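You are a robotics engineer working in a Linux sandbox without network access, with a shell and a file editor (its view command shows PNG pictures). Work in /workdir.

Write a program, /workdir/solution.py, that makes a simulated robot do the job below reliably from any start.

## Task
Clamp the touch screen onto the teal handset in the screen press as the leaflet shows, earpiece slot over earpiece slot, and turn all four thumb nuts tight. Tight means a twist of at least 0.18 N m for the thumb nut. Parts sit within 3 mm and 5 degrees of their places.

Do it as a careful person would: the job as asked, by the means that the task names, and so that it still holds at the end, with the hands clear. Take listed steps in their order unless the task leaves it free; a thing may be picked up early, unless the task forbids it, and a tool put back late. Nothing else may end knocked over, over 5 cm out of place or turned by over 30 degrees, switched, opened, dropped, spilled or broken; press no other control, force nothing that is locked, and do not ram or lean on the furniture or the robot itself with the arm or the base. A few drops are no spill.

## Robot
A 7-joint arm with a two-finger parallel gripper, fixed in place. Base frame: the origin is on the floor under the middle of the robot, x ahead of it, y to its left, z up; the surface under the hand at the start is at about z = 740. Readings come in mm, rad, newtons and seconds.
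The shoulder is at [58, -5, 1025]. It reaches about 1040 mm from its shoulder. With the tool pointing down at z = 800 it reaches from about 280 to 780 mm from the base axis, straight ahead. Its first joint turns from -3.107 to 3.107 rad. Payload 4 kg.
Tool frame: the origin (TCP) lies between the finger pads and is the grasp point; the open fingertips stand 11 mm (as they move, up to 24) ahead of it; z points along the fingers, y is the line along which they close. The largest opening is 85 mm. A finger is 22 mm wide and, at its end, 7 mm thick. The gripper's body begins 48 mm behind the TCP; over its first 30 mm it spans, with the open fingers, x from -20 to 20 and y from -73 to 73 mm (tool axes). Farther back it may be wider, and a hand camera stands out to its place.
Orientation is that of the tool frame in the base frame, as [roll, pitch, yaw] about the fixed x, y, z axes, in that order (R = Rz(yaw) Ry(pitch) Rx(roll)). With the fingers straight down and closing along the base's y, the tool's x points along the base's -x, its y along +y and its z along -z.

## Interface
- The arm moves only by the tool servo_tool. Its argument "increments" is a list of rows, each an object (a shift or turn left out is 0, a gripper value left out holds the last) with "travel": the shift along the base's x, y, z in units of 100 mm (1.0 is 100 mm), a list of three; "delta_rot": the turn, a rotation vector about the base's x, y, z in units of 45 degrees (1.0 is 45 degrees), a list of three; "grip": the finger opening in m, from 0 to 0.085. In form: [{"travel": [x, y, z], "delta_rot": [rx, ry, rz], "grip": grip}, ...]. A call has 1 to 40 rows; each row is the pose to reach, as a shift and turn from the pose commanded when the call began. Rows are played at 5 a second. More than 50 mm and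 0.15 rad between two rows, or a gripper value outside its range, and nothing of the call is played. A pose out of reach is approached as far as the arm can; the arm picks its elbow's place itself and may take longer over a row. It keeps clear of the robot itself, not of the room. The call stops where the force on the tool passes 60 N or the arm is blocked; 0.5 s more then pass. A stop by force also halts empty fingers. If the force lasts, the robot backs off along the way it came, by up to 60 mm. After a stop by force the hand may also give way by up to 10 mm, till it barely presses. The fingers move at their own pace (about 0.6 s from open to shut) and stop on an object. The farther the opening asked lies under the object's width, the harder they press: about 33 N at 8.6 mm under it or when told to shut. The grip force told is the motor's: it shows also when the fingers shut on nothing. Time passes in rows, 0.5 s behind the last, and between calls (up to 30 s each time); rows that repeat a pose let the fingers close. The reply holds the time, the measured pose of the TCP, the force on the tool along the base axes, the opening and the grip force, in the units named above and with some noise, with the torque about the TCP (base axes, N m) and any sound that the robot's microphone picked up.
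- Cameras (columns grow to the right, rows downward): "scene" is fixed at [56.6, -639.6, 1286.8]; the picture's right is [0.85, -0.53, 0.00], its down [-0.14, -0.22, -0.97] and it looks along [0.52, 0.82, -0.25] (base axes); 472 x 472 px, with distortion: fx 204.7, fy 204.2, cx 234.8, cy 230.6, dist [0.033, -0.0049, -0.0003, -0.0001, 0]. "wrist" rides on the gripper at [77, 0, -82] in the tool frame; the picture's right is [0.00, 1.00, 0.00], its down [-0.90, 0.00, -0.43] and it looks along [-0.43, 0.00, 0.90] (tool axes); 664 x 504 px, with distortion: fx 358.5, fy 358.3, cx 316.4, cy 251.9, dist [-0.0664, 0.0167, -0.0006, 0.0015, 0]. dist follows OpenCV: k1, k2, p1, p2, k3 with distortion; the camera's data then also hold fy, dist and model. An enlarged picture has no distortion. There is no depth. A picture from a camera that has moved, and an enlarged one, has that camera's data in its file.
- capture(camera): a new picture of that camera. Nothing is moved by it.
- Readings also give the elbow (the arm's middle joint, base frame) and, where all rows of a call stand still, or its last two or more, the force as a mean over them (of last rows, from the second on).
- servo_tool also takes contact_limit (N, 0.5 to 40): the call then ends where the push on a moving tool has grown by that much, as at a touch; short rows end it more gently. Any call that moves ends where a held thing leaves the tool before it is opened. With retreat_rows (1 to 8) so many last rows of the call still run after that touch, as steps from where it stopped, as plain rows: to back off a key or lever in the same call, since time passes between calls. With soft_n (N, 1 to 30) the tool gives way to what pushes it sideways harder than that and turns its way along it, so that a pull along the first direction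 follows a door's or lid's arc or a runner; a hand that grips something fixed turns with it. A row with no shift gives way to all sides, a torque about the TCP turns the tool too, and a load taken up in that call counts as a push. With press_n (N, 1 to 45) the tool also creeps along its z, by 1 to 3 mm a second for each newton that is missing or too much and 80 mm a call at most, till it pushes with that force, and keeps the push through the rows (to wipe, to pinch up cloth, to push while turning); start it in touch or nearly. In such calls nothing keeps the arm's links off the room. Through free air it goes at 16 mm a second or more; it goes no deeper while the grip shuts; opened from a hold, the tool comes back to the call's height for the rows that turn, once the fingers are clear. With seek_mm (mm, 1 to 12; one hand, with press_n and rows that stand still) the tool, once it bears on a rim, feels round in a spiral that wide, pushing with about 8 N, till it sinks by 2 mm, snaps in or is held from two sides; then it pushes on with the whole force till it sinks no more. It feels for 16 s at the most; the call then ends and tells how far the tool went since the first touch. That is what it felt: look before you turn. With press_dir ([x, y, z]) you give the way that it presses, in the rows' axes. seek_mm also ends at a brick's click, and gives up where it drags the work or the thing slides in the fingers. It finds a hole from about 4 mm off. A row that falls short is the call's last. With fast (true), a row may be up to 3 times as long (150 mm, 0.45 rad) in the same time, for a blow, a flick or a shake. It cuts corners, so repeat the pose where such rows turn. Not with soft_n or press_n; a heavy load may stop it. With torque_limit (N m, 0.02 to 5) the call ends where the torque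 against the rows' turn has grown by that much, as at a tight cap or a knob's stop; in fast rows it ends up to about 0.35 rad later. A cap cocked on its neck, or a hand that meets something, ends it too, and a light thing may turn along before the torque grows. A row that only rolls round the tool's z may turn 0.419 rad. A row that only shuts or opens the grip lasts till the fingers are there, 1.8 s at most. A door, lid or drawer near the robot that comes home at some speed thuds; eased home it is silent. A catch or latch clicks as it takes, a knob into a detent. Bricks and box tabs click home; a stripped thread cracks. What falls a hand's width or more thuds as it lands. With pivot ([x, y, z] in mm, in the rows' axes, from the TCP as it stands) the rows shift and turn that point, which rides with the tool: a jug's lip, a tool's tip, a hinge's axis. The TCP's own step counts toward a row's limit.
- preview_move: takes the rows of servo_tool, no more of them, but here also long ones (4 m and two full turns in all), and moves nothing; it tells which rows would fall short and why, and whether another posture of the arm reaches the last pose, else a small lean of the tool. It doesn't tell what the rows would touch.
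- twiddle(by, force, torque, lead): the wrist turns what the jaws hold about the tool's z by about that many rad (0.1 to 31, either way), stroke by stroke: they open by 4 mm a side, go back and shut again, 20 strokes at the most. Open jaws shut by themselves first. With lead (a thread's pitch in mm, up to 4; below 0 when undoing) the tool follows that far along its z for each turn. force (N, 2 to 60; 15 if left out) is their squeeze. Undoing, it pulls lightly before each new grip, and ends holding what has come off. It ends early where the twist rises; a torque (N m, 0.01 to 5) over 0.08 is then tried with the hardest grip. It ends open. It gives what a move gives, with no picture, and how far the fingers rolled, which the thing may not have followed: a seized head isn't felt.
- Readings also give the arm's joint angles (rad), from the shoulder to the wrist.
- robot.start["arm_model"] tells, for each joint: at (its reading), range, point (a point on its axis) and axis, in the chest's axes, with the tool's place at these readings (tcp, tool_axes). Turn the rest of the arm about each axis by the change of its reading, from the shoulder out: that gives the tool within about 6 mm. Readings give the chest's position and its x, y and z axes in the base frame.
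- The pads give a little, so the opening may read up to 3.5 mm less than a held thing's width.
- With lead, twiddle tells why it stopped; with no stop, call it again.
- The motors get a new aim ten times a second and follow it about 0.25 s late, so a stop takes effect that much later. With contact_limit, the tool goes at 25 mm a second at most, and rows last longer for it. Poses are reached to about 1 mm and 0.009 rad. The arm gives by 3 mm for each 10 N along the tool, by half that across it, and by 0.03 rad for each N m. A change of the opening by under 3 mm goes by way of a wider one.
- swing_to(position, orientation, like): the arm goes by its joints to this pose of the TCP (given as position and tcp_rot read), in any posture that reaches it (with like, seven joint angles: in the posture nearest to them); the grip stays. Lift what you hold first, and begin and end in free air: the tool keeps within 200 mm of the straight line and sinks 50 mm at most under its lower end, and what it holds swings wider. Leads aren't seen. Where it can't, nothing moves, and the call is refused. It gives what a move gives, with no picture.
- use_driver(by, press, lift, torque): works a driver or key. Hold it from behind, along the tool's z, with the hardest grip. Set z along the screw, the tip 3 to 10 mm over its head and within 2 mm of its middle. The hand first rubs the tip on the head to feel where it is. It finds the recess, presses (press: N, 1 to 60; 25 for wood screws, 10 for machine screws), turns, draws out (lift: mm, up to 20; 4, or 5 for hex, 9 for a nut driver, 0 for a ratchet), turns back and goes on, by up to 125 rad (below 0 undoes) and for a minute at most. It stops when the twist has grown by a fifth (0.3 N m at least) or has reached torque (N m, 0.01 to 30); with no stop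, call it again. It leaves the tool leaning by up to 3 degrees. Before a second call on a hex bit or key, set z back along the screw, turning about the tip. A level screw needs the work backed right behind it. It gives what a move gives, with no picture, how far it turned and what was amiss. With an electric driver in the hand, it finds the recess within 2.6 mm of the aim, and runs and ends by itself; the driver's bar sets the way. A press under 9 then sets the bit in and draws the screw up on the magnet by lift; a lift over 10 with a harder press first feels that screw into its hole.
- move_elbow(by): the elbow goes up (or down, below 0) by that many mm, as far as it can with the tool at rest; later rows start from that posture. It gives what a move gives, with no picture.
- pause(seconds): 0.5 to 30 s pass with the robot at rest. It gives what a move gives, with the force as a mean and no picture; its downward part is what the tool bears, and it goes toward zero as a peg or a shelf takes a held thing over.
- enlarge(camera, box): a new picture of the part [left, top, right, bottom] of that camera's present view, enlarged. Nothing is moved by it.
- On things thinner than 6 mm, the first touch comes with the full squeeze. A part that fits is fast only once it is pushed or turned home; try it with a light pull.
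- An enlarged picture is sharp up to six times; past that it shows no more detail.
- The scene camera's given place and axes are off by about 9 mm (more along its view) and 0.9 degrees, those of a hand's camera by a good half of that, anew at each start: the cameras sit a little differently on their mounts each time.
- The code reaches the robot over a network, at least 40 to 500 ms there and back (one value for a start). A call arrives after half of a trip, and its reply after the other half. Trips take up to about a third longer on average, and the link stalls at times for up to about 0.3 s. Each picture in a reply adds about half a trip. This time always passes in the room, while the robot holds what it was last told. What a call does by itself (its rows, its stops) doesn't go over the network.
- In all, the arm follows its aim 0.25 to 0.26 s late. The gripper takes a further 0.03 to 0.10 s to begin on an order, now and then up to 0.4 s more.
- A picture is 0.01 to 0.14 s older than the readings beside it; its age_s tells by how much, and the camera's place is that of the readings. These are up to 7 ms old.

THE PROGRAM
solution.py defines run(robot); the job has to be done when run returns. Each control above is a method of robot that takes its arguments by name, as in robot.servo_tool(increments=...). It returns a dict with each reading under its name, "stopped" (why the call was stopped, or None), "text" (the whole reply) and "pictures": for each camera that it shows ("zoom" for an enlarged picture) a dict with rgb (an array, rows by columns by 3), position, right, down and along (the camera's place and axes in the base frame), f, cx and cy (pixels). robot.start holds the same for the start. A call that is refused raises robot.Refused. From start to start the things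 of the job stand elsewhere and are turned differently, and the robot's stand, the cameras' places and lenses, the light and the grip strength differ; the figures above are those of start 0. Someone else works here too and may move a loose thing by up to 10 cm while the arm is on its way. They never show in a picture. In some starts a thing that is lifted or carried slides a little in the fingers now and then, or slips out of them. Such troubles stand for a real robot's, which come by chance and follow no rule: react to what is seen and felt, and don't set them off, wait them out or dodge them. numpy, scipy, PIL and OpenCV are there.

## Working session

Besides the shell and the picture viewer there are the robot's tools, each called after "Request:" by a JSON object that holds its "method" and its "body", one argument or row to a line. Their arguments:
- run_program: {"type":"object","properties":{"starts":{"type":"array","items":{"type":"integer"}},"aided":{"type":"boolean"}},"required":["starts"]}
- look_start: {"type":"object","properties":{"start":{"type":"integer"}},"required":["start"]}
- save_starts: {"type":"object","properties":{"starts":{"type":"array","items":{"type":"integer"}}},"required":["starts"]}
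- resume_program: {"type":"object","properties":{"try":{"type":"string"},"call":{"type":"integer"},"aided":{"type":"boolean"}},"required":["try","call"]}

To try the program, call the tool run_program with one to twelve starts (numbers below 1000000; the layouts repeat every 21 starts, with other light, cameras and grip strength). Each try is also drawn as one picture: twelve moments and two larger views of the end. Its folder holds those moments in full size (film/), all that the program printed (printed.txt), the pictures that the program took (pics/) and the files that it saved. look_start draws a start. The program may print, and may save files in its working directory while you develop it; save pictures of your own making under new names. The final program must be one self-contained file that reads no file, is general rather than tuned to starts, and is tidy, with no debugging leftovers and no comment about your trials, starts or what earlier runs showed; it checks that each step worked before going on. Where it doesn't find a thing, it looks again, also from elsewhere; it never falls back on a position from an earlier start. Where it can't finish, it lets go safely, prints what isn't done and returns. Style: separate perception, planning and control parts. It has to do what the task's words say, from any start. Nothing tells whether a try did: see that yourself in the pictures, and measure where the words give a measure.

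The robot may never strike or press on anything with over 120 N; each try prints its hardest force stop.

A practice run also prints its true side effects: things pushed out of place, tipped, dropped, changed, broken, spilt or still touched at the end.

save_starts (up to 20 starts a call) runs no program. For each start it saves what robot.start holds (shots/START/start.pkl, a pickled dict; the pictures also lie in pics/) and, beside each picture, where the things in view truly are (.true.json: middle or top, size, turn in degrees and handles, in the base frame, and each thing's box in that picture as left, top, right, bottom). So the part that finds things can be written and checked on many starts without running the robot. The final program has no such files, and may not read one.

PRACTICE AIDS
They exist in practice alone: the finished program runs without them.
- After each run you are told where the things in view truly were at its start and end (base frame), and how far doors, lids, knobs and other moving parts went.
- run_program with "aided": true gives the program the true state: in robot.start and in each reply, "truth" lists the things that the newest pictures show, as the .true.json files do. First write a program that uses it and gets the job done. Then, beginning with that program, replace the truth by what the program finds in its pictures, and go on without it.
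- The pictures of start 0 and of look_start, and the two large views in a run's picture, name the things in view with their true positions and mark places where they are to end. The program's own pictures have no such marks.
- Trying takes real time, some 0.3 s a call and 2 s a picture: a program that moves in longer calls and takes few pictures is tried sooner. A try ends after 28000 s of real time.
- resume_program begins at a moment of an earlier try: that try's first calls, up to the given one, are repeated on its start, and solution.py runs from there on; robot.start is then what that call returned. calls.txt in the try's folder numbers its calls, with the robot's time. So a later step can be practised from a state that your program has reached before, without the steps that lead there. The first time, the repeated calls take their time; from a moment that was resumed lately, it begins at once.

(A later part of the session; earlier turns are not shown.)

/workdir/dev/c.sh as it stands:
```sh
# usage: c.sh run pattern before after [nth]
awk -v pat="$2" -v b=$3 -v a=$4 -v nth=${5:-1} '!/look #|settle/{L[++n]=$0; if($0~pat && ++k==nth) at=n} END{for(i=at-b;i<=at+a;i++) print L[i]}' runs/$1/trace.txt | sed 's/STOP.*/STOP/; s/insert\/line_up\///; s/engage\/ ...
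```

```bash
cd /workdir && for s in 1 3 4 8 11 14; do echo "start $s"; grep "fit base" runs/021_start$s/trace.txt | awk '{printf "%s ",$(NF-2)}'; echo; done; sh dev/c.sh 021_start1 "press is not" 5 14; sh dev/c.sh 021_start4 "press is not" 3 6;  sh dev/c.sh 021_start4 "press is not" 3 6 2; grep -B3 "made out on" runs/021_start4/trace.txt | cut -c1-130
```

```text
start 1
0.65 0.63 0.65 0.61 0.62 0.55 0.53 0.62 0.56 0.59 0.59 0.51 0.50 0.62 0.47 0.55 0.62 0.48 0.66 0.64 0.60 0.38 0.39 0.38 0.38 0.40 0.40 0.37 0.37 0.40 0.39 0.39 0.39 0.42 0.66 0.64 0.60 0.63 0.52 0.62 0.60 0.64 0.52 0.61 0.61 0.67 0.53 0.62 0.61 0.66 0.52 
start 3
0.68 0.62 0.62 0.63 0.64 0.62 0.64 0.63 0.68 0.50 0.64 0.66 0.63 0.66 0.65 0.65 0.62 0.64 0.69 0.69 0.67 0.61 0.58 0.64 0.60 0.61 0.73 0.62 0.60 0.63 0.72 0.64 0.61 0.61 0.72 0.67 0.61 0.61 0.72 
start 4
0.56 0.61 0.42 0.41 0.56 0.55 0.60 0.54 0.57 0.57 0.58 0.58 0.56 0.46 0.41 0.40 0.48 0.53 0.54 0.53 0.56 0.48 0.59 0.47 0.62 0.55 0.55 0.54 0.59 0.46 0.68 0.54 0.60 0.45 0.68 0.52 0.59 0.62 0.47 0.69 0.71 0.50 0.61 0.46 0.70 
start 8
0.62 0.60 0.60 0.51 0.60 0.60 0.55 0.55 0.58 0.61 0.56 0.54 0.50 0.58 0.54 0.61 0.54 0.66 0.56 0.45 0.64 0.70 0.70 0.41 0.39 0.54 0.64 0.72 0.58 0.63 0.58 0.73 0.58 0.60 0.58 0.73 0.58 0.58 0.74 0.74 0.58 0.61 0.58 
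start 11
0.65 0.61 0.61 0.58 0.61 0.57 0.61 0.58 0.52 0.60 0.49 0.58 0.60 0.64 0.64 0.53 0.58 0.56 0.52 0.53 0.61 0.68 0.65 0.54 0.56 0.63 0.59 0.40 0.40 0.48 0.47 0.57 0.48 0.63 0.56 0.60 0.50 0.63 0.56 0.56 0.48 0.60 0.54 0.55 0.47 0.59 0.56 0.63 0.57 0.47 0.63 0.53 
start 14
0.63 0.59 0.60 0.60 0.59 0.59 0.62 0.62 0.63 0.61 0.58 0.63 0.47 0.50 0.70 0.57 0.58 
 617 1064.8 free_hand/rise/travel r1 [385.07 554.95 874.95] y-54 F [-0.32 0.04 -0.14] Mz 0.02 w 37.9 gf 0.0 
=== state 617 tighten
 618 1072.4 run_down/approach/travel r34 [267.35 612.75 872.85] y-172 F [0.2 0.7 0. ] Mz -0.01 w 38.5 gf 0.0 
 fit base run_down/approach/track_press moved [-0.11 -0.17 0.01 0.01 -0. 0.28] sup 0.38 n 248
 fit base run_down/approach/track_press moved [-0.31 -0.23 0.01 0. -0. 0.54] sup 0.39 n 249
>>> Setback: the press is not where it was.
 620 1074.2 free_hand/rise/travel r2 [267.32 612.22 874.78] y-172 F [0. 0.6 0.1] Mz -0.01 w 38.5 gf 0.0 
 621 1075.4 rise/travel/raise_elbow move_elbow r0 [267.42 612.12 874.68] y-172 F [0.1 0.9 0.1] Mz -0.01 w 37.9 gf 0.1 
 622 1080.2 inspect/views_from/travel r20 [251.56 566.83 925.76] y66 F [ 0.2 -0.1 -0.7] Mz -0.02 w 85.2 gf 0.0 
 624 1082.3 inspect/views_from/travel r5 [361.66 515.88 925. ] y66 F [-0.1 0.1 0.3] Mz 0.0 w 85.2 gf 0.1 
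 examine base at [326.46 583.44 739.21] yaw -152.6 tilt 0.3 moved [ 0.38 -0.31 -0.31] sup 0.66 lik 0.78
=== state 625 tighten
 626 1088.3 run_down/approach/travel r20 [267.02 613.61 872.96] y-171 F [ 0.5 0.5 -0.1] Mz -0.01 w 37.4 gf 0.1 
 fit base run_down/approach/track_press moved [ 0.07 -0.93 0. 0. 0. -0.01] sup 0.38 n 247
 fit base run_down/approach/track_press moved [ 0.08 -0.82 0.01 0. 0. 0.02] sup 0.38 n 246
>>> Setback: the press is not where it was.
 628 1090.0 free_hand/rise/travel r2 [266.92 612.99 875.29] y-172 F [ 0.8 -0.2 0.8] Mz -0.01 w 37.4 gf 0.2 
 629 1094.8 inspect/views_from/travel r20 [252.78 566.32 925.61] y65 F [0.8 0. 0.3] Mz -0.01 w 85.2 gf 0.0 
 631 1096.8 inspect/views_from/travel r4 [360.58 515.4 926.74] y66 F [ 0.3 -0.1 0.2] Mz 0.02 w 85.2 gf 0.0 
 examine base at [326.5 583.42 739.32] yaw -152.5 tilt 0.2 moved [ 0.06 -0.01 0.1 ] sup 0.67 lik 0.71
 fit screen measure_load moved [0.51 0.05 1.25 1.4 8.87 0.02] sup 0.65 n 177
 fit base track_press moved [-0.38 0.36 0.01 0. 0. 0.15] sup 0.42 n 109
 fit base track_press moved [-0.39 0.33 0.01 -0. 0. 0.12] sup 0.41 n 109
>>> Setback: the press is not where it was.
 154 293.4 park/carry/travel r24 [270.25 585.34 866.88] y25 F [ 0.2 -0.1 -0.3] Mz 0.02 w 57.9 gf 19.2 
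 155 294.8 park/carry/travel r3 [270.25 585.24 866.68] y25 F [ 0.04 0.28 -0.17] Mz 0.0 w 57.9 gf 19.4 
 156 296.3 free_hand/park r3 [269.75 583.53 788.38] y25 F [ 0.9 -0.1 0.2] Mz 0.03 w 57.9 gf 19.5 
 157 298.8 free_hand/park/feel r9 [271.45 583.93 760.88] y25 F [-0.1 -0.4 0.5] Mz 0.01 w 57.9 gf 19.2 STOP
 158 300.1 park/leave/grip r1 [271.45 583.93 760.68] y25 F [-0.05 -0.04 0.15] Mz 0.01 w 66.8 gf 0.1 
 159 301.7 leave/rise/travel r4 [272.65 584.13 864.98] y25 F [-0.3 -0.6 -0.1] Mz -0.03 w 66.8 gf 0.1 
 fit nut measure_load moved [-3.05 0.39 -1.66 1.6 21.22 -6.85] sup 0.45 n 125
 fit base track_press moved [-0.61 -0.88 0. -0. 0. 0.02] sup 0.41 n 249
 fit base track_press moved [-0.58 -0.88 0. -0. 0. 0.03] sup 0.40 n 249
>>> Setback: the press is not where it was.
 468 813.3 park/carry/travel r23 [550.95 191.55 872.25] y22 F [-1.2 -0.1 -0.2] Mz 0.0 w 26.0 gf 25.5 
 469 814.7 carry/travel/raise_elbow move_elbow r0 [550.95 191.75 872.05] y22 F [ 0.5 0.6 -1.2] Mz -0.02 w 26.0 gf 24.9 
 470 816.2 free_hand/park r3 [553.95 192.25 805.85] y22 F [-0.5 0.6 0.1] Mz -0.01 w 26.0 gf 25.4 
 471 818.9 free_hand/park/feel r9 [554.15 191.65 770.75] y22 F [ 0.3 -0.8 0.2] Mz -0.03 w 26.0 gf 24.6 STOP
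 472 820.1 park/leave/grip r1 [554.25 191.75 770.85] y22 F [-0.3 0.2 -0.14] Mz -0.03 w 36.2 gf 0.0 
 473 821.8 leave/rise/travel r4 [560.25 193.25 869.55] y22 F [-0.1 -0.3 -0.4] Mz 0.0 w 36.2 gf 0.0 
 847 look #176 tighten/approach/track_press
       fit base tighten/approach/track_press moved [ 0.01  0.59 -0.02  0.    0.   -0.11] sup 0.68 n 110
 848 look #177 approach/seen_height/sight_on_stud
>>> Setback: nut 4 can't be made out on its stud.
--
 863 look #180 tighten/approach/track_press
       fit base tighten/approach/track_press moved [-0.2  -2.2   0.01 -0.   -0.   -0.14] sup 0.59 n 141
 864 look #181 approach/seen_height/sight_on_stud
>>> Setback: nut 2 can't be made out on its stud.
```

```bash
cd /workdir; wc -l src/*.py; cat src/a_head.py
```

```text
  353 src/a_head.py
  230 src/b_view.py
   82 src/c_fit.py
   50 src/d_find.py
  148 src/e_know.py
  119 src/m_kin.py
  211 src/n_plan.py
  155 src/s_arm.py
  135 src/t_scout.py
  143 src/u_hand.py
  146 src/v_nuts.py
  132 src/w_job.py
 1904 total
"""Assemble the screen press: mould, handset, screen, pad, plate, two bars, four collars, four nuts.

The file has five parts: geometry, perception, planning, control and the job itself.
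Lengths are in mm, angles in rad. A pose is a 4 x 4 matrix, in the base frame unless said otherwise.
"""
import functools
import itertools
from collections import Counter
from dataclasses import dataclass, field

import cv2
import numpy as np
from scipy import fft, ndimage
from scipy.optimize import least_squares
from scipy.spatial import ConvexHull, KDTree
from scipy.spatial.transform import Rotation

# ======================================================================================
# Geometry
# ======================================================================================

UP = np.array([0.0, 0.0, 1.0])
DEG = np.pi / 180


def unit(v):
    v = np.asarray(v, float)
    return v / (np.linalg.norm(v, axis=-1, keepdims=True) + 1e-12)


def turn(vector):
    return Rotation.from_rotvec(vector).as_matrix()


def turn_vector(R):
    return Rotation.from_matrix(R[:3, :3]).as_rotvec()


def wrap(angle):
    return (angle + np.pi) % (2 * np.pi) - np.pi


def pose(p=(0, 0, 0), R=None):
    T = np.eye(4)
    T[:3, 3] = p
    if R is not None:
        T[:3, :3] = R
    return T


def flat_pose(x, y, z, yaw=0.0):
    return pose((x, y, z), turn(UP * yaw))


def inverse(T):
    return pose(-T[:3, :3].T @ T[:3, 3], T[:3, :3].T)


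def apply(T, points):
    return np.asarray(points, float) @ T[:3, :3].T + T[:3, 3]


def shifted(T, step):
    return pose(T[:3, 3] + step, T[:3, :3])


def between(A, B, share):
    R = turn(share * turn_vector(B[:3, :3] @ A[:3, :3].T)) @ A[:3, :3]
    return pose(A[:3, 3] + share * (B[:3, 3] - A[:3, 3]), R)


def gap(A, B):
    """Distance and angle from one pose to another."""
    return np.linalg.norm(A[:3, 3] - B[:3, 3]), np.linalg.norm(turn_vector(A[:3, :3] @ B[:3, :3].T))


def swing(a, b):
    """The smallest turn, as a vector, that takes direction a to direction b."""
    axis = np.cross(a, b)
    return unit(axis) * np.arctan2(np.linalg.norm(axis), np.dot(a, b))


def turned_about(T, point, vector):
    R = turn(vector)
    return pose(point + R @ (T[:3, 3] - point), R @ T[:3, :3])


def spun(T, angle):
    """A pose turned about its own z."""
    return T @ flat_pose(0, 0, 0, angle)


def tilt_of(T):
    return np.arccos(np.clip(T[2, 2], -1, 1))


def yaw_of(T):
    return np.arctan2(T[1, 0], T[0, 0])


def box(x0, x1, y0, y1):
    (x0, x1), (y0, y1) = sorted((x0, x1)), sorted((y0, y1))
    return np.array([(x0, y0), (x1, y0), (x1, y1), (x0, y1)], float)


def circle(radius, x=0.0, y=0.0, sides=24):
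    a = np.arange(sides) * 2 * np.pi / sides
    return np.c_[x + radius * np.cos(a), y + radius * np.sin(a)]


def rounded(length, width, radius):
    corners = []
    for k, (sx, sy) in enumerate(((1, 1), (-1, 1), (-1, -1), (1, -1))):
        a = (k + np.linspace(0, 1, 6)) * np.pi / 2
        corners.append(np.c_[sx * (length / 2 - radius) + radius * np.cos(a),
                             sy * (width / 2 - radius) + radius * np.sin(a)])
    return np.vstack(corners)


def at_height(outline, z):
    return np.c_[outline, np.full(len(outline), float(z))]


def patch(outline, spacing):
    """A grid of points over the bounding box of an outline."""
    axes = [np.linspace(low, high, int((high - low) / spacing) + 2) for low, high in zip(outline.min(0), outline.max(0))]
    return np.array(list(itertools.product(*axes)))


def along_outline(outline, spacing):
    """Evenly spread points on a counter-clockwise outline, with the tangent at each."""
    sides = np.roll(outline, -1, axis=0) - outline
    ends = np.cumsum(np.linalg.norm(sides, axis=1))
    count = max(12, int(ends[-1] / spacing))
    s = (np.arange(count) + 0.5) * ends[-1] / count
    k = np.searchsorted(ends, s)
    tangents = unit(sides)[k]
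    return outline[k] + sides[k] - tangents * (ends[k] - s)[:, None], tangents


class Solid:
    """A convex body: the points p with normals @ p + offsets <= 0."""

    def __init__(self, corners):
        self.corners = np.asarray(corners, float)
        planes = np.unique(ConvexHull(self.corners).equations.round(5), axis=0)
        self.normals, self.offsets = planes[:, :3], planes[:, 3]

    @classmethod
    def prism(cls, outline, low, high):
        return cls(np.vstack([at_height(outline, low), at_height(outline, high)]))

    def distance(self, points):
        """A lower bound of the distance to each point; below 0 inside."""
        return (points @ self.normals.T + self.offsets).max(axis=-1)

    def hides(self, points, eye, grow=0.0):
        """Whether the sight line from each point to the eye passes through the body."""
        start = points @ self.normals.T + self.offsets - grow
        rate = (self.normals @ eye + self.offsets - grow) - start
        rate[np.abs(rate) < 1e-9] = 1e-9
        t = -start / rate
        enter = np.where(rate < 0, t, 0).max(axis=1)
        leave = np.where(rate >= 0, t, 1).min(axis=1)
        return np.maximum(enter, 0) < np.minimum(leave, 1)


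@dataclass
class Tint:
    """A range of colours: hue in degrees, saturation up to 1, value up to 255."""
    hue: tuple = (0, 360)
    saturation: tuple = (0, 1)
    value: tuple = (0, 255)

    def holds(self, colours):
        h, s, v = cv2.cvtColor(np.float32(colours).reshape(-1, 1, 3), cv2.COLOR_RGB2HSV).reshape(-1, 3).T
        return (((h - self.hue[0]) % 360 <= self.hue[1] - self.hue[0]) & (self.saturation[0] <= s)
                & (s <= self.saturation[1]) & (self.value[0] <= v) & (v <= self.value[1]))


class Shape:
    """A kind of part: its bodies, the edges and colours that a picture shows of it, and how it is gripped.

    The origin is the middle of its underside. The fingers close along its y, across grip_width,
    with their tips at grip_height over the underside. A thin part rolls out of a hard grip, so it gets less squeeze.
    """

    def __init__(self, name, size, spacing, symmetry, grip_height=1.5, grip_width=None):
        self.name, self.size, self.spacing, self.symmetry = name, np.array(size, float), spacing, symmetry
        self.grip_height, self.grip_width = grip_height, grip_width or size[1]
        self.squeeze = 13.0 if size[2] > 4 else 7.0
        self.round = symmetry > 2
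        self.radius = size[0] / 2 if self.round else np.hypot(size[0], size[1]) / 2
        self.solids, self.walls, self.marks = [], [], []
        self.points, self.tangents, self.weights = np.zeros((0, 3)), np.zeros((0, 3)), np.zeros(0)
        self.corners, self.skin = np.zeros((0, 3)), np.zeros((0, 3))

    def mark(self, spots, *tints):
        """Spots on the top that have one of these tints."""
        self.marks.append((at_height(spots, self.size[2]), tints))
        return self

    def edge(self, outline, z, weight=1.0, inset=0.0):
        points, tangents = along_outline(outline, self.spacing)
        points = points + inset * np.c_[-tangents[:, 1], tangents[:, 0]]
        self.points = np.vstack([self.points, at_height(points, z)])
        self.tangents = np.vstack([self.tangents, at_height(tangents, 0)])
        self.weights = np.r_[self.weights, np.full(len(points), weight)]
        return self

    def body(self, outline, low, high, bevel=0.0, top=1.0, foot=0.5, wall=1.0):
        """Adds an upright prism; top, foot and wall weigh its edges."""
        middle, extent = outline.mean(axis=0), np.ptp(outline, axis=0)
        core = middle + (outline - middle) * (1 - 2 * (bevel + 0.05) / extent)
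        self.solids.append(Solid.prism(core, low + bevel + 0.05, high - bevel - 0.05))
        self.corners = np.vstack([self.corners, at_height(outline, low), at_height(outline, high)])
        face = patch(outline, 6)
        face = face[self.solids[-1].distance(at_height(face, (low + high) / 2)) < 0]
        self.skin = np.vstack([self.skin, at_height(np.vstack([face, along_outline(outline, 3)[0]]), high)])
        if top:
            self.edge(outline, high - bevel, top, bevel)
        if foot:
            self.edge(outline, low + bevel, foot, bevel)
        if wall and high - low > 2 * self.spacing:
            self.walls.append((outline, np.arange(low + self.spacing, high - self.spacing / 2, self.spacing), wall))
        return self

    def edges(self, eye):
        """The edge points in sight from the eye (in the part's frame), their tangents and their weights."""
        points, tangents, weights = [self.points], [self.tangents], [self.weights]
        for outline, heights, weight in self.walls:
            side, sight = np.roll(outline, -1, axis=0) - outline, eye[:2] - outline
            facing = side[:, 1] * sight[:, 0] - side[:, 0] * sight[:, 1] > 0
            for corner in outline[facing != np.roll(facing, 1)]:
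                points.append(np.c_[np.tile(corner, (len(heights), 1)), heights])
                tangents.append(np.tile(UP, (len(heights), 1)))
                weights.append(np.full(len(heights), weight))
        points, tangents, weights = np.vstack(points), np.vstack(tangents), np.concatenate(weights)
        seen = ~np.any([solid.hides(points, eye) for solid in self.solids], axis=0)
        return points[seen], tangents[seen], weights[seen]


STUDS = [(38, 52), (-38, -52), (-38, 52), (38, -52)]
STUD_TOP = 78.0
THREAD_TOP = 76.3  # the underside of a nut that is set on a stud
LAYER = rounded(126, 58, 7)
FACE = patch(box(-45, 52, -20, 20), 7)
SLOT = box(-57.7, -53.7, -11.5, 11.5)
LENS = circle(3, -55.5, 17)
COPPER = patch(box(-46, -34.5, -18, 0.5), 3)

BLUE = Tint((195, 230), (0.5, 1))
YELLOW = Tint((30, 68), (0.35, 1), (60, 255))
ORANGE = Tint((10, 48), (0.28, 1), (60, 255))
RED = Tint((-15, 20), (0.4, 1))
GREY = Tint(saturation=(0, 0.25), value=(72, 255))
DARK = Tint(value=(0, 72))
STEEL = Tint(saturation=(0, 0.3), value=(0, 125))
WHITE = Tint(saturation=(0, 0.22), value=(115, 255))
GLARE = Tint(value=(235, 255))


def base_shape():
    """The press base. Its label lies towards -y; the earpiece is to lie towards -x."""
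    shape = Shape("base", (200, 140, 16), 3.0, 2).body(rounded(200, 140, 8), 0, 16, bevel=0.5)
    for x, y in STUDS:
        shape.body(circle(3, x, y), 16, STUD_TOP - 2, top=0, foot=0).edge(circle(2, x, y), STUD_TOP, 0.5)
    for x in (-78, 78):
        shape.body(circle(3, x, 0), 16, 21.5, top=0, foot=0.5)
    corner = patch(box(58, 92, 44, 64), 7)
    shape.mark(np.vstack([corner * signs for signs in itertools.product((-1, 1), repeat=2)]), BLUE)
    return shape.mark(patch(box(-22, 22, -63, -56.5), 3), Tint(saturation=(0, 0.45)))


def mould_shape():
    shape = Shape("mould", (174, 70, 8), 2.5, 2, grip_width=44).body(box(-50, 50, -22, 22), 0, 8)
    for sx in (-1, 1):
        shape.body(box(sx * 50, sx * 86.8, -34.8, 34.8), 0, 8).edge(circle(3.7, sx * 78, 0), 8, 2.0)
        for sy in (-1, 1):
            shape.body(box(sx * 50, sx * 68.2, sy * 29.7, sy * 34.8), 8, 28, top=0.4, foot=0, wall=0.5)
            shape.body(box(sx * 63.3, sx * 68.2, sy * 16.5, sy * 29.7), 8, 28, top=0.4, foot=0, wall=0.5)
    return shape.mark(patch(box(-50, 50, -16, 16), 8), YELLOW)


def layer_shape(name, thickness, symmetry, grip_height, bevel=0.0):
    return Shape(name, (126, 58, thickness), 2.5, symmetry, grip_height).body(LAYER, 0, thickness, bevel)


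BASE = base_shape()
MOULD = mould_shape()
HANDSET = (layer_shape("handset", 7, 1, 0.0, 0.25).edge(SLOT, 7).edge(LENS, 7)
           .edge(box(-25, 37, -19.5, 19.5), 7).edge(box(-49, -31.5, -21, 3.5), 7)
           .mark(FACE, GREY, DARK, ORANGE).mark(COPPER, ORANGE))
SCREEN = (layer_shape("screen", 3, 1, -3.7, 0.3).edge(SLOT, 3, 2.0).edge(LENS, 3)
          .mark(FACE, DARK).mark(COPPER, DARK, GREY).mark(patch(box(-56.2, -55.2, -9, 9), 2), GREY))
PAD = layer_shape("pad", 6, 2, -1.5).mark(FACE, RED)
PLATE = layer_shape("plate", 10, 2, 1.5).mark(FACE, GREY).mark(COPPER, GREY).mark(-COPPER, GREY)
BAR = (Shape("bar", (128, 20, 12), 2.0, 2, 2.0).body(box(-64, 64, -10, 10), 0, 12, 0.25)
       .edge(circle(3.9, -52, 0), 12, 3.0).edge(circle(3.9, 52, 0), 12, 3.0).mark(patch(box(-44, 44, -6, 6), 5), STEEL))
COLLAR = (Shape("collar", (18, 18, 9), 0.8, 360).body(circle(9, sides=36), 0, 9)
          .edge(circle(3.55), 9, 1.5).mark(circle(6.4), WHITE))
NUT = (Shape("nut", (28, 28, 13), 1.0, 12, 2.0, 27.2).body(circle(14, sides=12), 1.0, 12.7, foot=0.4)
       .edge(circle(3.25), 13, 2.0).mark(circle(9), YELLOW, GLARE))


@dataclass(eq=False)
class Part:
    shape: Shape
    T: np.ndarray

    @property
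    def middle(self):
        return apply(self.T, UP * self.shape.size[2] / 2)

    @property
    def corners(self):
        return apply(self.T, self.shape.corners)

    @property
    def skin(self):
        return apply(self.T, self.shape.skin)


def fingertip(opening):
    """How far the fingertips stand ahead of the TCP at an opening."""
    return 24.3 - 57.15 * (1 - np.sqrt(1 - ((opening / 2 - 5.9) / 57.15) ** 2))


@functools.lru_cache(maxsize=None)
def finger_solids(opening):
    """The pads and their linkages, in the tool frame."""
    tip, y = fingertip(opening), opening / 2
    solids = []
    for s in (-1, 1):
        solids.append(Solid.prism(box(-11, 11, s * y, s * (y + 7.5)), tip - 38, tip))
        solids.append(Solid(np.vstack([at_height(box(-8, 8, s * (y + 6), s * (y + 10)), tip - 14),
                                       at_height(box(-14, 14, s * (y + 2), s * (y + 22)), tip - 38)])))
        solids.append(Solid(np.vstack([at_height(box(-20, 20, s * (y + 1), s * (y + 31)), tip - 38),
                                       at_height(box(-20, 20, s * (y + 1), s * (y + 33)), tip - 58),
                                       at_height(box(-20, 20, 0, s * 68), -85)])))
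    return solids


PALM = [Solid.prism(box(-20, 20, -73, 73), -90, -48), Solid.prism(circle(48, sides=8), -300, -76),
        Solid.prism(box(20, 100, -45, 45), -125, -68)]


def hand_solids(opening):
    return finger_solids(round(opening, 1)) + PALM


def hand_corners(opening):
    return np.vstack([solid.corners for solid in hand_solids(opening)])
```

```bash
cd /workdir; cat src/s_arm.py src/t_scout.py
```

```text
# ======================================================================================
# Control
# ======================================================================================

class Setback(Exception):
    """A step has gone wrong in a way that another try may mend."""


class Arm:
    """Moves the robot by poses, and takes its pictures."""

    def __init__(self, robot):
        self.robot, self.state = robot, robot.start
        self.overview = robot.start["pictures"]["wrist"]
        self.bias = pose()
        self.aim = self.pose
        self.rig = Rig(inverse(self.pose) @ reported_camera(self.overview))

    @property
    def reading(self):
        return pose(self.state["position"], Rotation.from_euler("xyz", self.state["tcp_rot"]).as_matrix())

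    @property
    def pose(self):
        """The tool's pose in agreement with the last picture."""
        return self.reading @ self.bias

    @property
    def opening(self):
        return float(np.clip(self.state["width"], 0, 85))

    @property
    def force(self):
        return np.array(self.state.get("mean force", self.state["ft_force"]), float)

    def call(self, name, **arguments):
        """Runs one of the robot's own motions, after which it holds the pose that it has come to."""
        try:
            self.state = getattr(self.robot, name)(**arguments)
        except self.robot.Refused as refusal:
            raise Setback(f"the robot refused a motion ({refusal})") from refusal
        self.aim = self.pose

    def play(self, poses, grip=None, **options):
        """Plays poses as rows. Tells whether they all ran to the end."""
        rows = [{"travel": ((T[:3, 3] - self.aim[:3, 3]) / 100).tolist(),
                 "delta_rot": (turn_vector(T[:3, :3] @ self.aim[:3, :3].T) / (np.pi / 4)).tolist()} for T in poses]
        if grip is not None:
            for row in rows:
                row["grip"] = float(np.clip(grip, 0, 85)) / 1000
        self.call("servo_tool", increments=rows, **options)
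        whole = not self.state["stopped"]
        if whole and "press_n" not in options and not any("out of reach" in key for key in self.state):
            self.aim = poses[-1].copy()
        return whole

    def follow(self, poses, step=42.0, twist=0.135, **options):
        """Goes through poses in rows of at most a step (mm) and a twist (rad). Tells whether it got to the end."""
        rows, last = [], self.aim
        for T in poses:
            distance, angle = gap(last, T)
            count = int(np.ceil(max(distance / step, angle / twist) - 0.02))
            rows += [between(last, T, k / count) for k in range(1, count + 1)]
            last = rows[-1] if rows else last
        rows.append(poses[-1])
        return all(self.play(rows[k:k + 36], **options) for k in range(0, len(rows), 36))

    def line(self, goal, **options):
        return self.follow([goal], **options)

    def grip(self, opening):
        self.play([self.aim], opening)

    def settle(self, goal, tolerance=0.35, tries=5):
        """Takes out what the servo leaves of the way to a pose, by halves, as its joints stick and slip."""
        for _ in range(tries):
            distance, angle = gap(self.pose, goal)
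            if np.linalg.norm((self.pose - goal)[:3, 3] * (1, 1, 0.4)) < tolerance and angle < 0.012:
                break
            self.aim = self.pose
            self.line(between(self.aim, goal, 0.5 if distance < 2.5 else 1.0))
        self.aim = goal.copy() if gap(self.pose, goal)[0] < 2 else self.pose

    def feel(self, goal, limit):
        """Moves gently to a pose or until it touches. Returns how far over the pose it has stopped."""
        self.line(goal, step=5.0, contact_limit=limit)
        return self.pose[2, 3] - goal[2, 3]

    def lower(self, goal, limit, enough):
        """Feels down until it is near enough over a pose, going on after touches that pass. Tells if it got there."""
        short = self.pose[2, 3] - goal[2, 3]
        for growth in (0, 2, 4, 4):
            last, short = short, self.feel(goal, limit + growth)
            if short < enough or (growth and last - short < 0.7):
                break
        return short < enough

    def travel(self, goal, bench, load=None, grip=None, then=()):
        """Rises, goes round the shoulder to over a pose without winding the wrist past its stop, and on from there."""
        outline = hand_corners(self.opening if grip is None else grip)
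        if load is not None:
            outline = np.vstack([outline, load.corners])
        start, wrist = to_polar(self.aim), self.state["joint angles"][6]
        if abs(start[3]) > 2.4 and start[3] * wrist < 0:
            start[3] += 2 * np.pi * np.sign(wrist)
        poses = [aloft(T, outline, bench) for T in path(start, to_polar(goal))]
        if not self.follow(poses + list(then), grip=grip):
            raise Setback(f"the arm was stopped on its way ({self.state['stopped']})")
        if gap(self.pose, self.aim)[0] > 3:
            self.play([self.aim] * 3)
        self.raise_elbow()

    def raise_elbow(self):
        sag = SHOULDER[2] + UPPER_ARM * np.cos(joint_angles(self.pose)[1]) - self.state["elbow"][2]
        if sag > 15:
            self.call("move_elbow", by=float(sag + 5))

    def unfold(self):
        """Brings an arm that starts in another posture into the one with the elbow up and ahead."""
        joints, (azimuth, _, _, yaw, *_) = self.state["joint angles"], to_polar(self.pose)
        if joints[1] < 0 or abs(joints[2]) > 1.6:
            goal = from_polar(azimuth, 450, 1050, 110 * DEG)
            self.line(from_polar(azimuth, 450, 1050, yaw))
            self.line(goal)
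            self.call("swing_to", position=goal[:3, 3].tolist(), like=joint_angles(goal).tolist(),
                      orientation=Rotation.from_matrix(goal[:3, :3]).as_euler("xyz").tolist())

    def look(self, points=None):
        """A picture of the hand camera at rest, enlarged to the points if any are given."""
        for _ in range(3):
            box = None if points is None else self.frame(points)
            reply = self.robot.capture(camera="wrist") if box is None else self.robot.enlarge(camera="wrist", box=box)
            view = View(reply["pictures"]["wrist" if box is None else "zoom"], self.opening, self.rig)
            if gap(view.tool, self.reading)[0] < 1.4 + 2 / (1 + self.rig.samples):
                self.rig.note(inverse(self.reading) @ view.reported)
                self.bias = inverse(self.reading) @ view.tool
                break
            self.play([self.aim] * 2)
        self.aim = self.pose
        return view

    def frame(self, points, margin=14.0):
        """The box of the camera's view that holds the points with a margin (mm); None if that is most of it."""
        view = View(self.overview, self.opening, self.rig)
        view.reported = self.pose @ self.rig.mount
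        pixels = np.clip(view.project(points), 0, view.size)
        depth = max(apply(inverse(view.camera), points)[:, 2].mean(), 60)
        share = max(((np.ptp(pixels, axis=0) + 2 * margin * view.focal / depth) / view.size).max(), 1 / 6)
        if share > 0.9:
            return None
        half = share * view.size / 2
        middle = np.clip((pixels.min(axis=0) + pixels.max(axis=0)) / 2, half, view.size - half)
        return [int(round(c)) for c in (*(middle - half), *(middle + half))]


class Scout:
    """Carries the camera about to find and measure things, and keeps what is known of the bench up to date."""

    AREA = (-250, -450), (980, 980)

    def __init__(self, arm, bench):
        self.arm, self.bench = arm, bench
        self.base_in_doubt = False

    def views_from(self, poses, points=None):
        views = []
        for T in poses:
            self.arm.travel(T, self.bench, grip=85)
            views.append(self.arm.look(points))
        return views

    def survey(self, wanted):
        """Calibrates the camera on the whole table, and finds the table's height, the leaflet and the parts."""
        bench, rig = self.bench, self.arm.rig
        rounds = [self.views_from(poses) for poses in survey_poses(rig.mount, bench.table)]
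        views = sum(rounds, [])
        points = calibrate(views, rig, bench.table)
        if len(points) < 300:
            raise Setback("the pictures show too little of the table")
        bench.table = table_height(points, bench.table)
        bench.leaflet = find_leaflet(rounds[1], bench.table)
        self.take_stock(wanted, views)
        if len(bench.loose) < 4:
            raise Setback("hardly any part is in sight")
        bench.floor_plan = Solid.prism(np.vstack([part.corners[:, :2] for part in bench.loose]), 0, 2000)

    def take_stock(self, wanted, views):
        self.bench.mosaic = Mosaic(views, *self.AREA, self.bench.table + 15)
        self.bench.loose = []
        self.bench.loose = self.bench.recognise(wanted, [self.bench.mosaic], views)

    def search_about(self, shape, point):
        """Looks for a part round a point, on the table and on top of the press."""
        bench = self.bench
        poses = viewpoints(point, self.arm.rig.mount, bench.table + 190, [(50, -80), (50, 80), (-60, 80), (-60, -80)])
        views = self.views_from(poses)
        on_press = bench.base is not None and np.linalg.norm(bench.base.middle[:2] - point[:2]) < 300
        mosaics = [Mosaic(views, point[:2] - 230, point[:2] + 230, bench.table + height)
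                   for height in ((15, 30, 45, 60, 75) if on_press else (15,))]
        bench.loose[:0] = bench.recognise({shape: 1}, mosaics, views)

    def search_all(self, wanted, shift):
        """Looks over the whole table again, from places that are a shift further round the shoulder."""
        over, out, near, _ = survey_poses(self.arm.rig.mount, self.bench.table)
        self.take_stock(wanted, self.views_from([turned_about(T, SHOULDER, UP * shift) for T in over + out + near]))

    def inspect(self, part):
        """A sighting of a part from two near places."""
        height = max(self.bench.table + (180 if part.shape is BASE else 125), part.middle[2] + 85)
        poses = viewpoints(part.middle, self.arm.rig.mount, height, [(0, -60), (0, 60)])
        poses.sort(key=lambda T: gap(T, self.arm.aim)[0])
        return examine(part, self.views_from(poses, part.corners), self.bench.around(part))

    def locate(self, shape, wanted):
        """A loose part of this shape, measured from near. Where it is not, it is sought ever further off."""
        bench, shifts, near = self.bench, [9 * DEG, -9 * DEG], True
        while True:
            part = next((part for part in bench.loose if part.shape is shape), None)
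            if part is not None:
                sighting = self.inspect(part)
                if sighting.sure:
                    part.T = sighting.part.T
                    return part
                print(f"The {shape.name} is not where it was expected; looking for it.")
                bench.loose.remove(part)
                if near:
                    near, count = False, len(bench.loose)
                    self.search_about(shape, part.middle)
                    if len(bench.loose) > count:
                        continue
            if not shifts:
                raise Setback(f"the {shape.name} can't be found")
            self.search_all(wanted, shifts.pop())

    def locate_base(self, wanted):
        bench = self.bench
        if bench.base is not None:
            sighting = self.inspect(bench.base)
            if sighting.sure:
                bench.base, self.base_in_doubt = sighting.part, False
                return
            bench.loose.append(bench.base)
            bench.base = None
        bench.base, self.base_in_doubt = self.locate(BASE, {**wanted, BASE: 1}), False
        bench.loose.remove(bench.base)

    def track_press(self, load=None):
        """Measures the base and the mould anew from where the camera is. Returns the picture."""
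        bench = self.bench
        view = self.arm.look(bench.base.corners)
        extra = [] if load is None else [Part(load.shape, view.tool @ load.T)]
        slide = (4, 4, 0.05, 0.0005, 0.0005, 0.05)
        for reach in (2.0, 7.0):
            base = fit(BASE, bench.base.T, [view], reach, slide, bench.press[1:] + extra)
            if base.support > 0.42:
                break
        else:
            self.base_in_doubt = True
            raise Setback("the press is not where it was")
        bench.base.T = base.T
        if 0 < len(bench.built) < 5:
            _, mould, *layers = bench.press
            found = fit(MOULD, mould.T, [view], 1.2, (0.5, 0.5, 0.05, 0.0005, 0.0005, 0.006), [bench.base] + layers + extra)
            if found.support > 0.42:
                bench.built[0].T = inverse(base.T) @ found.T
        return view

    def sight_on_stud(self, T):
        """A sighting, from where the camera is, of a nut on its stud at about this pose."""
        view = self.arm.look(apply(T, NUT.corners))
        others = [part for part in self.bench.press if part.shape is not NUT or gap(part.T, T)[0] > 20]
        return surest(sight(NUT, T @ flat_pose(0, 0, z, yaw), [view], others, 2.0, slack=(0.3, 0.3, 3, 0.01, 0.01, 0.3))
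                      for z in (0, -2.5, 2.5) for yaw in (0, np.pi / 12))

    def sight_in_seat(self, shape, T):
        """A sighting, from where the camera is, of a part that was let go of in the press at this pose."""
        if shape is NUT:
            return self.sight_on_stud(T)
        view = self.arm.look(apply(T, shape.corners))
        return sight(shape, T, [view], self.bench.press, 2.0, slack=(3, 3, 3, 0.03, 0.03, 0.05))

    def place_of(self, seat):
        """Where a seat is now. The layers go by the mould, which has some play on its pins."""
        bench = self.bench
        if seat.shape in (HANDSET, SCREEN, PAD, PLATE):
            mould = nearest_equal(MOULD, bench.built[0].T, pose())
            return bench.base.T @ flat_pose(*mould[:2, 3], 0, yaw_of(mould)) @ seat.T
        return bench.base.T @ seat.T
```

```bash
cd /workdir; cat src/u_hand.py src/w_job.py
```

```text
class Hand:
    """Takes parts up, and sets them down on the table or in the press."""

    def __init__(self, arm, bench, scout):
        self.arm, self.bench, self.scout = arm, bench, scout
        self.load = None  # the part in the fingers, with its pose in the tool frame
        self.origin = None  # where it lay

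    def grips(self, shape):
        return self.arm.opening > shape.grip_width - 4.5 and self.arm.state["gripper_force"] > 5

    def close_on(self, shape):
        self.arm.grip(shape.grip_width - shape.squeeze)
        return self.grips(shape)

    def check_load(self):
        """Notes a part that has left the fingers as lying somewhere under the hand."""
        if self.load is not None and not self.grips(self.load.shape):
            shape, T, self.load = self.load.shape, self.arm.pose @ self.load.T, None
            self.bench.loose.insert(0, Part(shape, flat_pose(*T[:2, 3], self.bench.table, yaw_of(T))))
            raise Setback(f"the {shape.name} has left the fingers")

    def carry(self, goal):
        try:
            self.arm.travel(goal, self.bench, self.load)
        finally:
            self.check_load()

    def pick(self, part, grasp):
        arm, bench, shape = self.arm, self.bench, part.shape
        arm.travel(grasp.tool, bench, grip=grasp.opening, then=[shifted(grasp.tool, UP * 50)])
        view = arm.look(part.corners)
        seen = sight(shape, part.T, [view], bench.around(part), 2.5, slack=(5, 5, 0.3, 0.005, 0.005, 0.1))
        if seen.support < 0.35 or gap(seen.part.T, part.T)[0] > 3:
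            raise Setback(f"the {shape.name} has moved")
        short = arm.feel(grasp.tool, 6)
        if short > 4.5 - min(shape.grip_height, 0) / 2:
            y = grasp.opening / 2 + 4
            bench.bumps.append(apply(arm.pose, [(0, -y, fingertip(grasp.opening)), (0, y, fingertip(grasp.opening))]))
            raise Setback(f"the fingers met something beside the {shape.name}")
        if not arm.state["stopped"]:
            arm.settle(grasp.tool, tolerance=0.5, tries=2)
        if not self.close_on(shape):
            arm.grip(grasp.opening)
            raise Setback(f"the fingers missed the {shape.name}")
        held = inverse(arm.pose) @ grasp.tool @ grasp.held
        held[1, 3] = grasp.held[1, 3]
        if shape is NUT:
            held = spun(held, wrap(12 * yaw_of(inverse(held) @ inverse(arm.pose) @ part.T)) / 12)
        self.load, self.origin = Part(shape, held), part.T
        bench.loose.remove(part)
        if np.linalg.norm(part.middle[:2] - bench.base.middle[:2]) < 100 and part.T[2, 3] > bench.table + 12:
            self.draw_out()

    def draw_out(self):
        """Lifts the load gently out of the press, and lets go of it if it is stuck."""
        arm = self.arm
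        rise = self.bench.table + STUD_TOP + 5 - apply(arm.pose, self.load.corners)[:, 2].min()
        goal = shifted(arm.aim, UP * rise)
        if rise > 0 and not any(arm.feel(goal, 8) > -3 for _ in range(3)):
            self.leave()
            raise Setback("a part is stuck in the press")

    def leave(self):
        """Lets go of the load and rises from it. Returns the part as it was last held."""
        self.check_load()
        part, self.load = Part(self.load.shape, self.arm.pose @ self.load.T), None
        self.bench.loose.insert(0, part)
        self.arm.grip(max(release_opening(part.shape), self.arm.opening + 8))
        self.rise()
        return part

    def rise(self):
        self.arm.travel(self.arm.aim, self.bench)

    def park(self, target=None):
        """Sets the load down on a free part of the table."""
        arm, bench, shape = self.arm, self.bench, self.load.shape
        if target is None:
            places = parking_places(shape, bench) + equal_poses(shape, self.origin)
            target = best_target(shape, self.load.T, places, bench.tops(), bench)[1]
        tool = (self.origin if target is None else target) @ inverse(self.load.T)
        self.carry(tool)
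        arm.line(shifted(tool, UP * 35))
        arm.feel(shifted(tool, -UP * 5), 4)
        part = self.leave()
        part.T = flat_pose(*part.middle[:2], min(part.T[2, 3], bench.table + 5), yaw_of(part.T))

    def measure_load(self):
        """Finds how the load lies between the pads, which leave it free to slide and to turn in their plane."""
        shape = self.load.shape
        view = self.arm.look(apply(self.arm.pose, self.load.corners))
        self.check_load()
        believed, axes, spin = view.tool @ self.load.T, view.tool[:3, :3], 0.3 if shape.round else 0.03
        kept = fit(shape, believed, [view], 2.0, (3, 1, 3, 0.01, 0.01 if shape.round else 0.1, spin), axes=axes)
        starts = [turned_about(believed, apply(view.tool, UP * 18), angle * axes[:, 1]) for angle in (0, 0.15, -0.15)]
        slid = max((fit(shape, start, [view], 5.0, (8, 1, 8, 0.03, 0.3, spin), axes=axes) for start in starts),
                   key=lambda result: result.support)
        best = slid if slid.support > kept.support + 0.04 else kept
        if best.support < 0.38:
            raise Setback(f"the {shape.name} can't be made out in the fingers")
        self.load.T = inverse(view.tool) @ best.T

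    def line_up(self, seat, target):
        """Brings the load to just over what guides it into its seat. Returns the tool pose that seats it."""
        arm, bench, shape = self.arm, self.bench, self.load.shape
        self.carry(target @ inverse(self.load.T))
        self.measure_load()
        self.scout.track_press(self.load)
        place = nearest_equal(shape, self.scout.place_of(seat), arm.pose @ self.load.T)
        tool = place @ inverse(self.load.T)
        if gap(tool, arm.pose)[1] > (5 if shape.round else 12) * DEG or not np.isfinite(
                placing_cost(shape, self.load.T, place, bench.tops(), bench, 1.5)):
            raise Setback(f"the {shape.name} lies askew in the fingers")
        drop = release_height(shape, self.load.T, place)
        entry = shifted(tool, place[:3, 2] * (seat.entry + 3 + drop - seat.T[2, 3]))
        arm.line(entry)
        arm.settle(entry)
        self.check_load()
        return shifted(tool, place[:3, 2] * drop), drop

    def seek(self):
        """Feels round for the stud that the load bears on."""
        self.arm.play([self.arm.aim] * 3, press_n=8, seek_mm=4, press_dir=[0, 0, -1])

    def insert(self, seat, target):
        """Lowers the load into its seat. Returns the part, let go of there."""
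        arm, shape = self.arm, seat.shape
        for attempt in range(3):
            tool, drop = self.line_up(seat, target)
            extra = 0 if drop else 1.0
            seated = arm.lower(shifted(tool, -UP * extra), 6 if shape.round else 4, extra + (4 if shape.round else 2.2))
            if shape.round and attempt and not seated:
                self.seek()
            self.check_load()
            if seated or (shape.round and arm.pose[2, 3] - tool[2, 3] < 11):
                part = self.leave()
                part.T = nearest_equal(shape, self.scout.place_of(seat), part.T)
                return part
            self.draw_out()
        raise Setback(f"the {shape.name} doesn't go into its place")


# ======================================================================================
# The job
# ======================================================================================

class Job:
    """Works through the leaflet, looking again and trying anew after each setback."""

    TRIES = 10

    def __init__(self, robot):
        self.arm, self.bench = Arm(robot), Bench(table=740.0)
        self.scout = Scout(self.arm, self.bench)
        self.hand = Hand(self.arm, self.bench, self.scout)
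        self.spanner = Spanner(self.arm, self.bench, self.scout, self.hand)
        self.todo, self.threads = leaflet_steps(), []

    @property
    def wanted(self):
        return Counter(seat.shape for seat in self.todo)

    def persist(self, step, *arguments):
        """Repeats a step until it tells that it is done."""
        for _ in range(self.TRIES):
            try:
                self.free_hand()
                if self.scout.base_in_doubt:
                    self.scout.locate_base(self.wanted)
                if step(*arguments):
                    return
            except Setback as setback:
                print(f"Setback: {setback}.")
        raise Setback("a step has failed too often")

    def free_hand(self):
        self.hand.check_load()
        if self.hand.load is not None:
            self.hand.park()
        self.hand.rise()

    def get_ready(self):
        self.arm.unfold()
        self.scout.survey({**self.wanted, BASE: 1})
        self.scout.base_in_doubt = True
        return True

    def fill(self, seat):
        """One try at a seat. A part that can't go there as it lies is set down elsewhere for the next try."""
        bench, scout, hand, shape = self.bench, self.scout, self.hand, seat.shape
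        part, place = scout.locate(shape, self.wanted), scout.place_of(seat)
        if fills(part, place):
            return self.accept(seat, part)
        if shape is NUT:
            stroke = self.spanner.stroke_at(place)
            grasp = plan_transfer(part, [spun(place, stroke.start)], bench, exact=True, pitches=[stroke.pitch])
        else:
            grasp = plan_transfer(part, equal_poses(shape, place), bench, exact=True)
        if grasp is None:
            self.move_aside(part)
            return False
        hand.pick(part, grasp)
        part = self.spanner.engage(seat, grasp.target, stroke) if shape is NUT else hand.insert(seat, grasp.target)
        seen = scout.sight_in_seat(shape, part.T)
        placed = seen.sure and fills(seen.part, scout.place_of(seat))
        if seen.sure and not (placed and shape is NUT):
            part.T = seen.part.T
        return placed and self.accept(seat, part)

    def move_aside(self, part):
        grasp = plan_transfer(part, parking_places(part.shape, self.bench), self.bench, exact=False)
        if grasp is None:
            self.bench.loose.sort(key=lambda other: other is part)
            self.bench.bumps.clear()
            raise Setback(f"the hand can't get at the {part.shape.name}")
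        self.hand.pick(part, grasp)
        self.hand.park(grasp.target)

    def accept(self, seat, part):
        bench = self.bench
        found = inverse(bench.base.T) @ part.T
        if seat.shape is NUT:
            self.threads.append(Thread(seat, min(found[2, 3], THREAD_TOP)))
        T = found if seat.shape is MOULD else seat.T
        bench.built.append(Part(seat.shape, flat_pose(*T[:2, 3], seat.T[2, 3], yaw_of(T))))
        bench.loose = [other for other in bench.loose if other is not part]
        bench.bumps.clear()
        self.todo.remove(seat)
        print(f"In place: {seat.label}.")
        return True

    def tighten(self):
        """Goes crosswise from nut to nut, a little at a time, until a last round finds that none of them gives."""
        for _ in range(8):
            slack = [thread for thread in self.threads if not thread.tight]
            turns = [self.spanner.tighten(thread, 2.4) for thread in slack or self.threads]
            if not slack and max(turns) < 0.9:
                return True
            if min(thread.way for thread in self.threads) < -4:
                break
        return False

    def work(self):
        self.persist(self.get_ready)
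        while self.todo:
            self.persist(self.fill, self.todo[0])
        for thread in self.threads:
            self.persist(self.spanner.run_down, thread)
        self.persist(self.tighten)

    def stand_clear(self):
        try:
            self.free_hand()
            azimuth, distance, *_ = to_polar(self.arm.aim)
            self.arm.travel(from_polar(azimuth, min(distance, 520), self.bench.table + 220), self.bench)
        except Setback as setback:
            print(f"The hand could not be taken clear: {setback}.")

    def left_undone(self):
        tight = [thread.seat for thread in self.threads if thread.tight]
        return [seat.label for seat in self.todo] + (["tightening the nuts"] if len(tight) < len(STUDS) else [])


def run(robot):
    job = Job(robot)
    try:
        job.work()
    except Setback as setback:
        print(f"Stopping: {setback}.")
    job.stand_clear()
    undone = job.left_undone()
    print(f"Not done: {', '.join(undone)}." if undone else "The screen is clamped and all four nuts are tight.")
```

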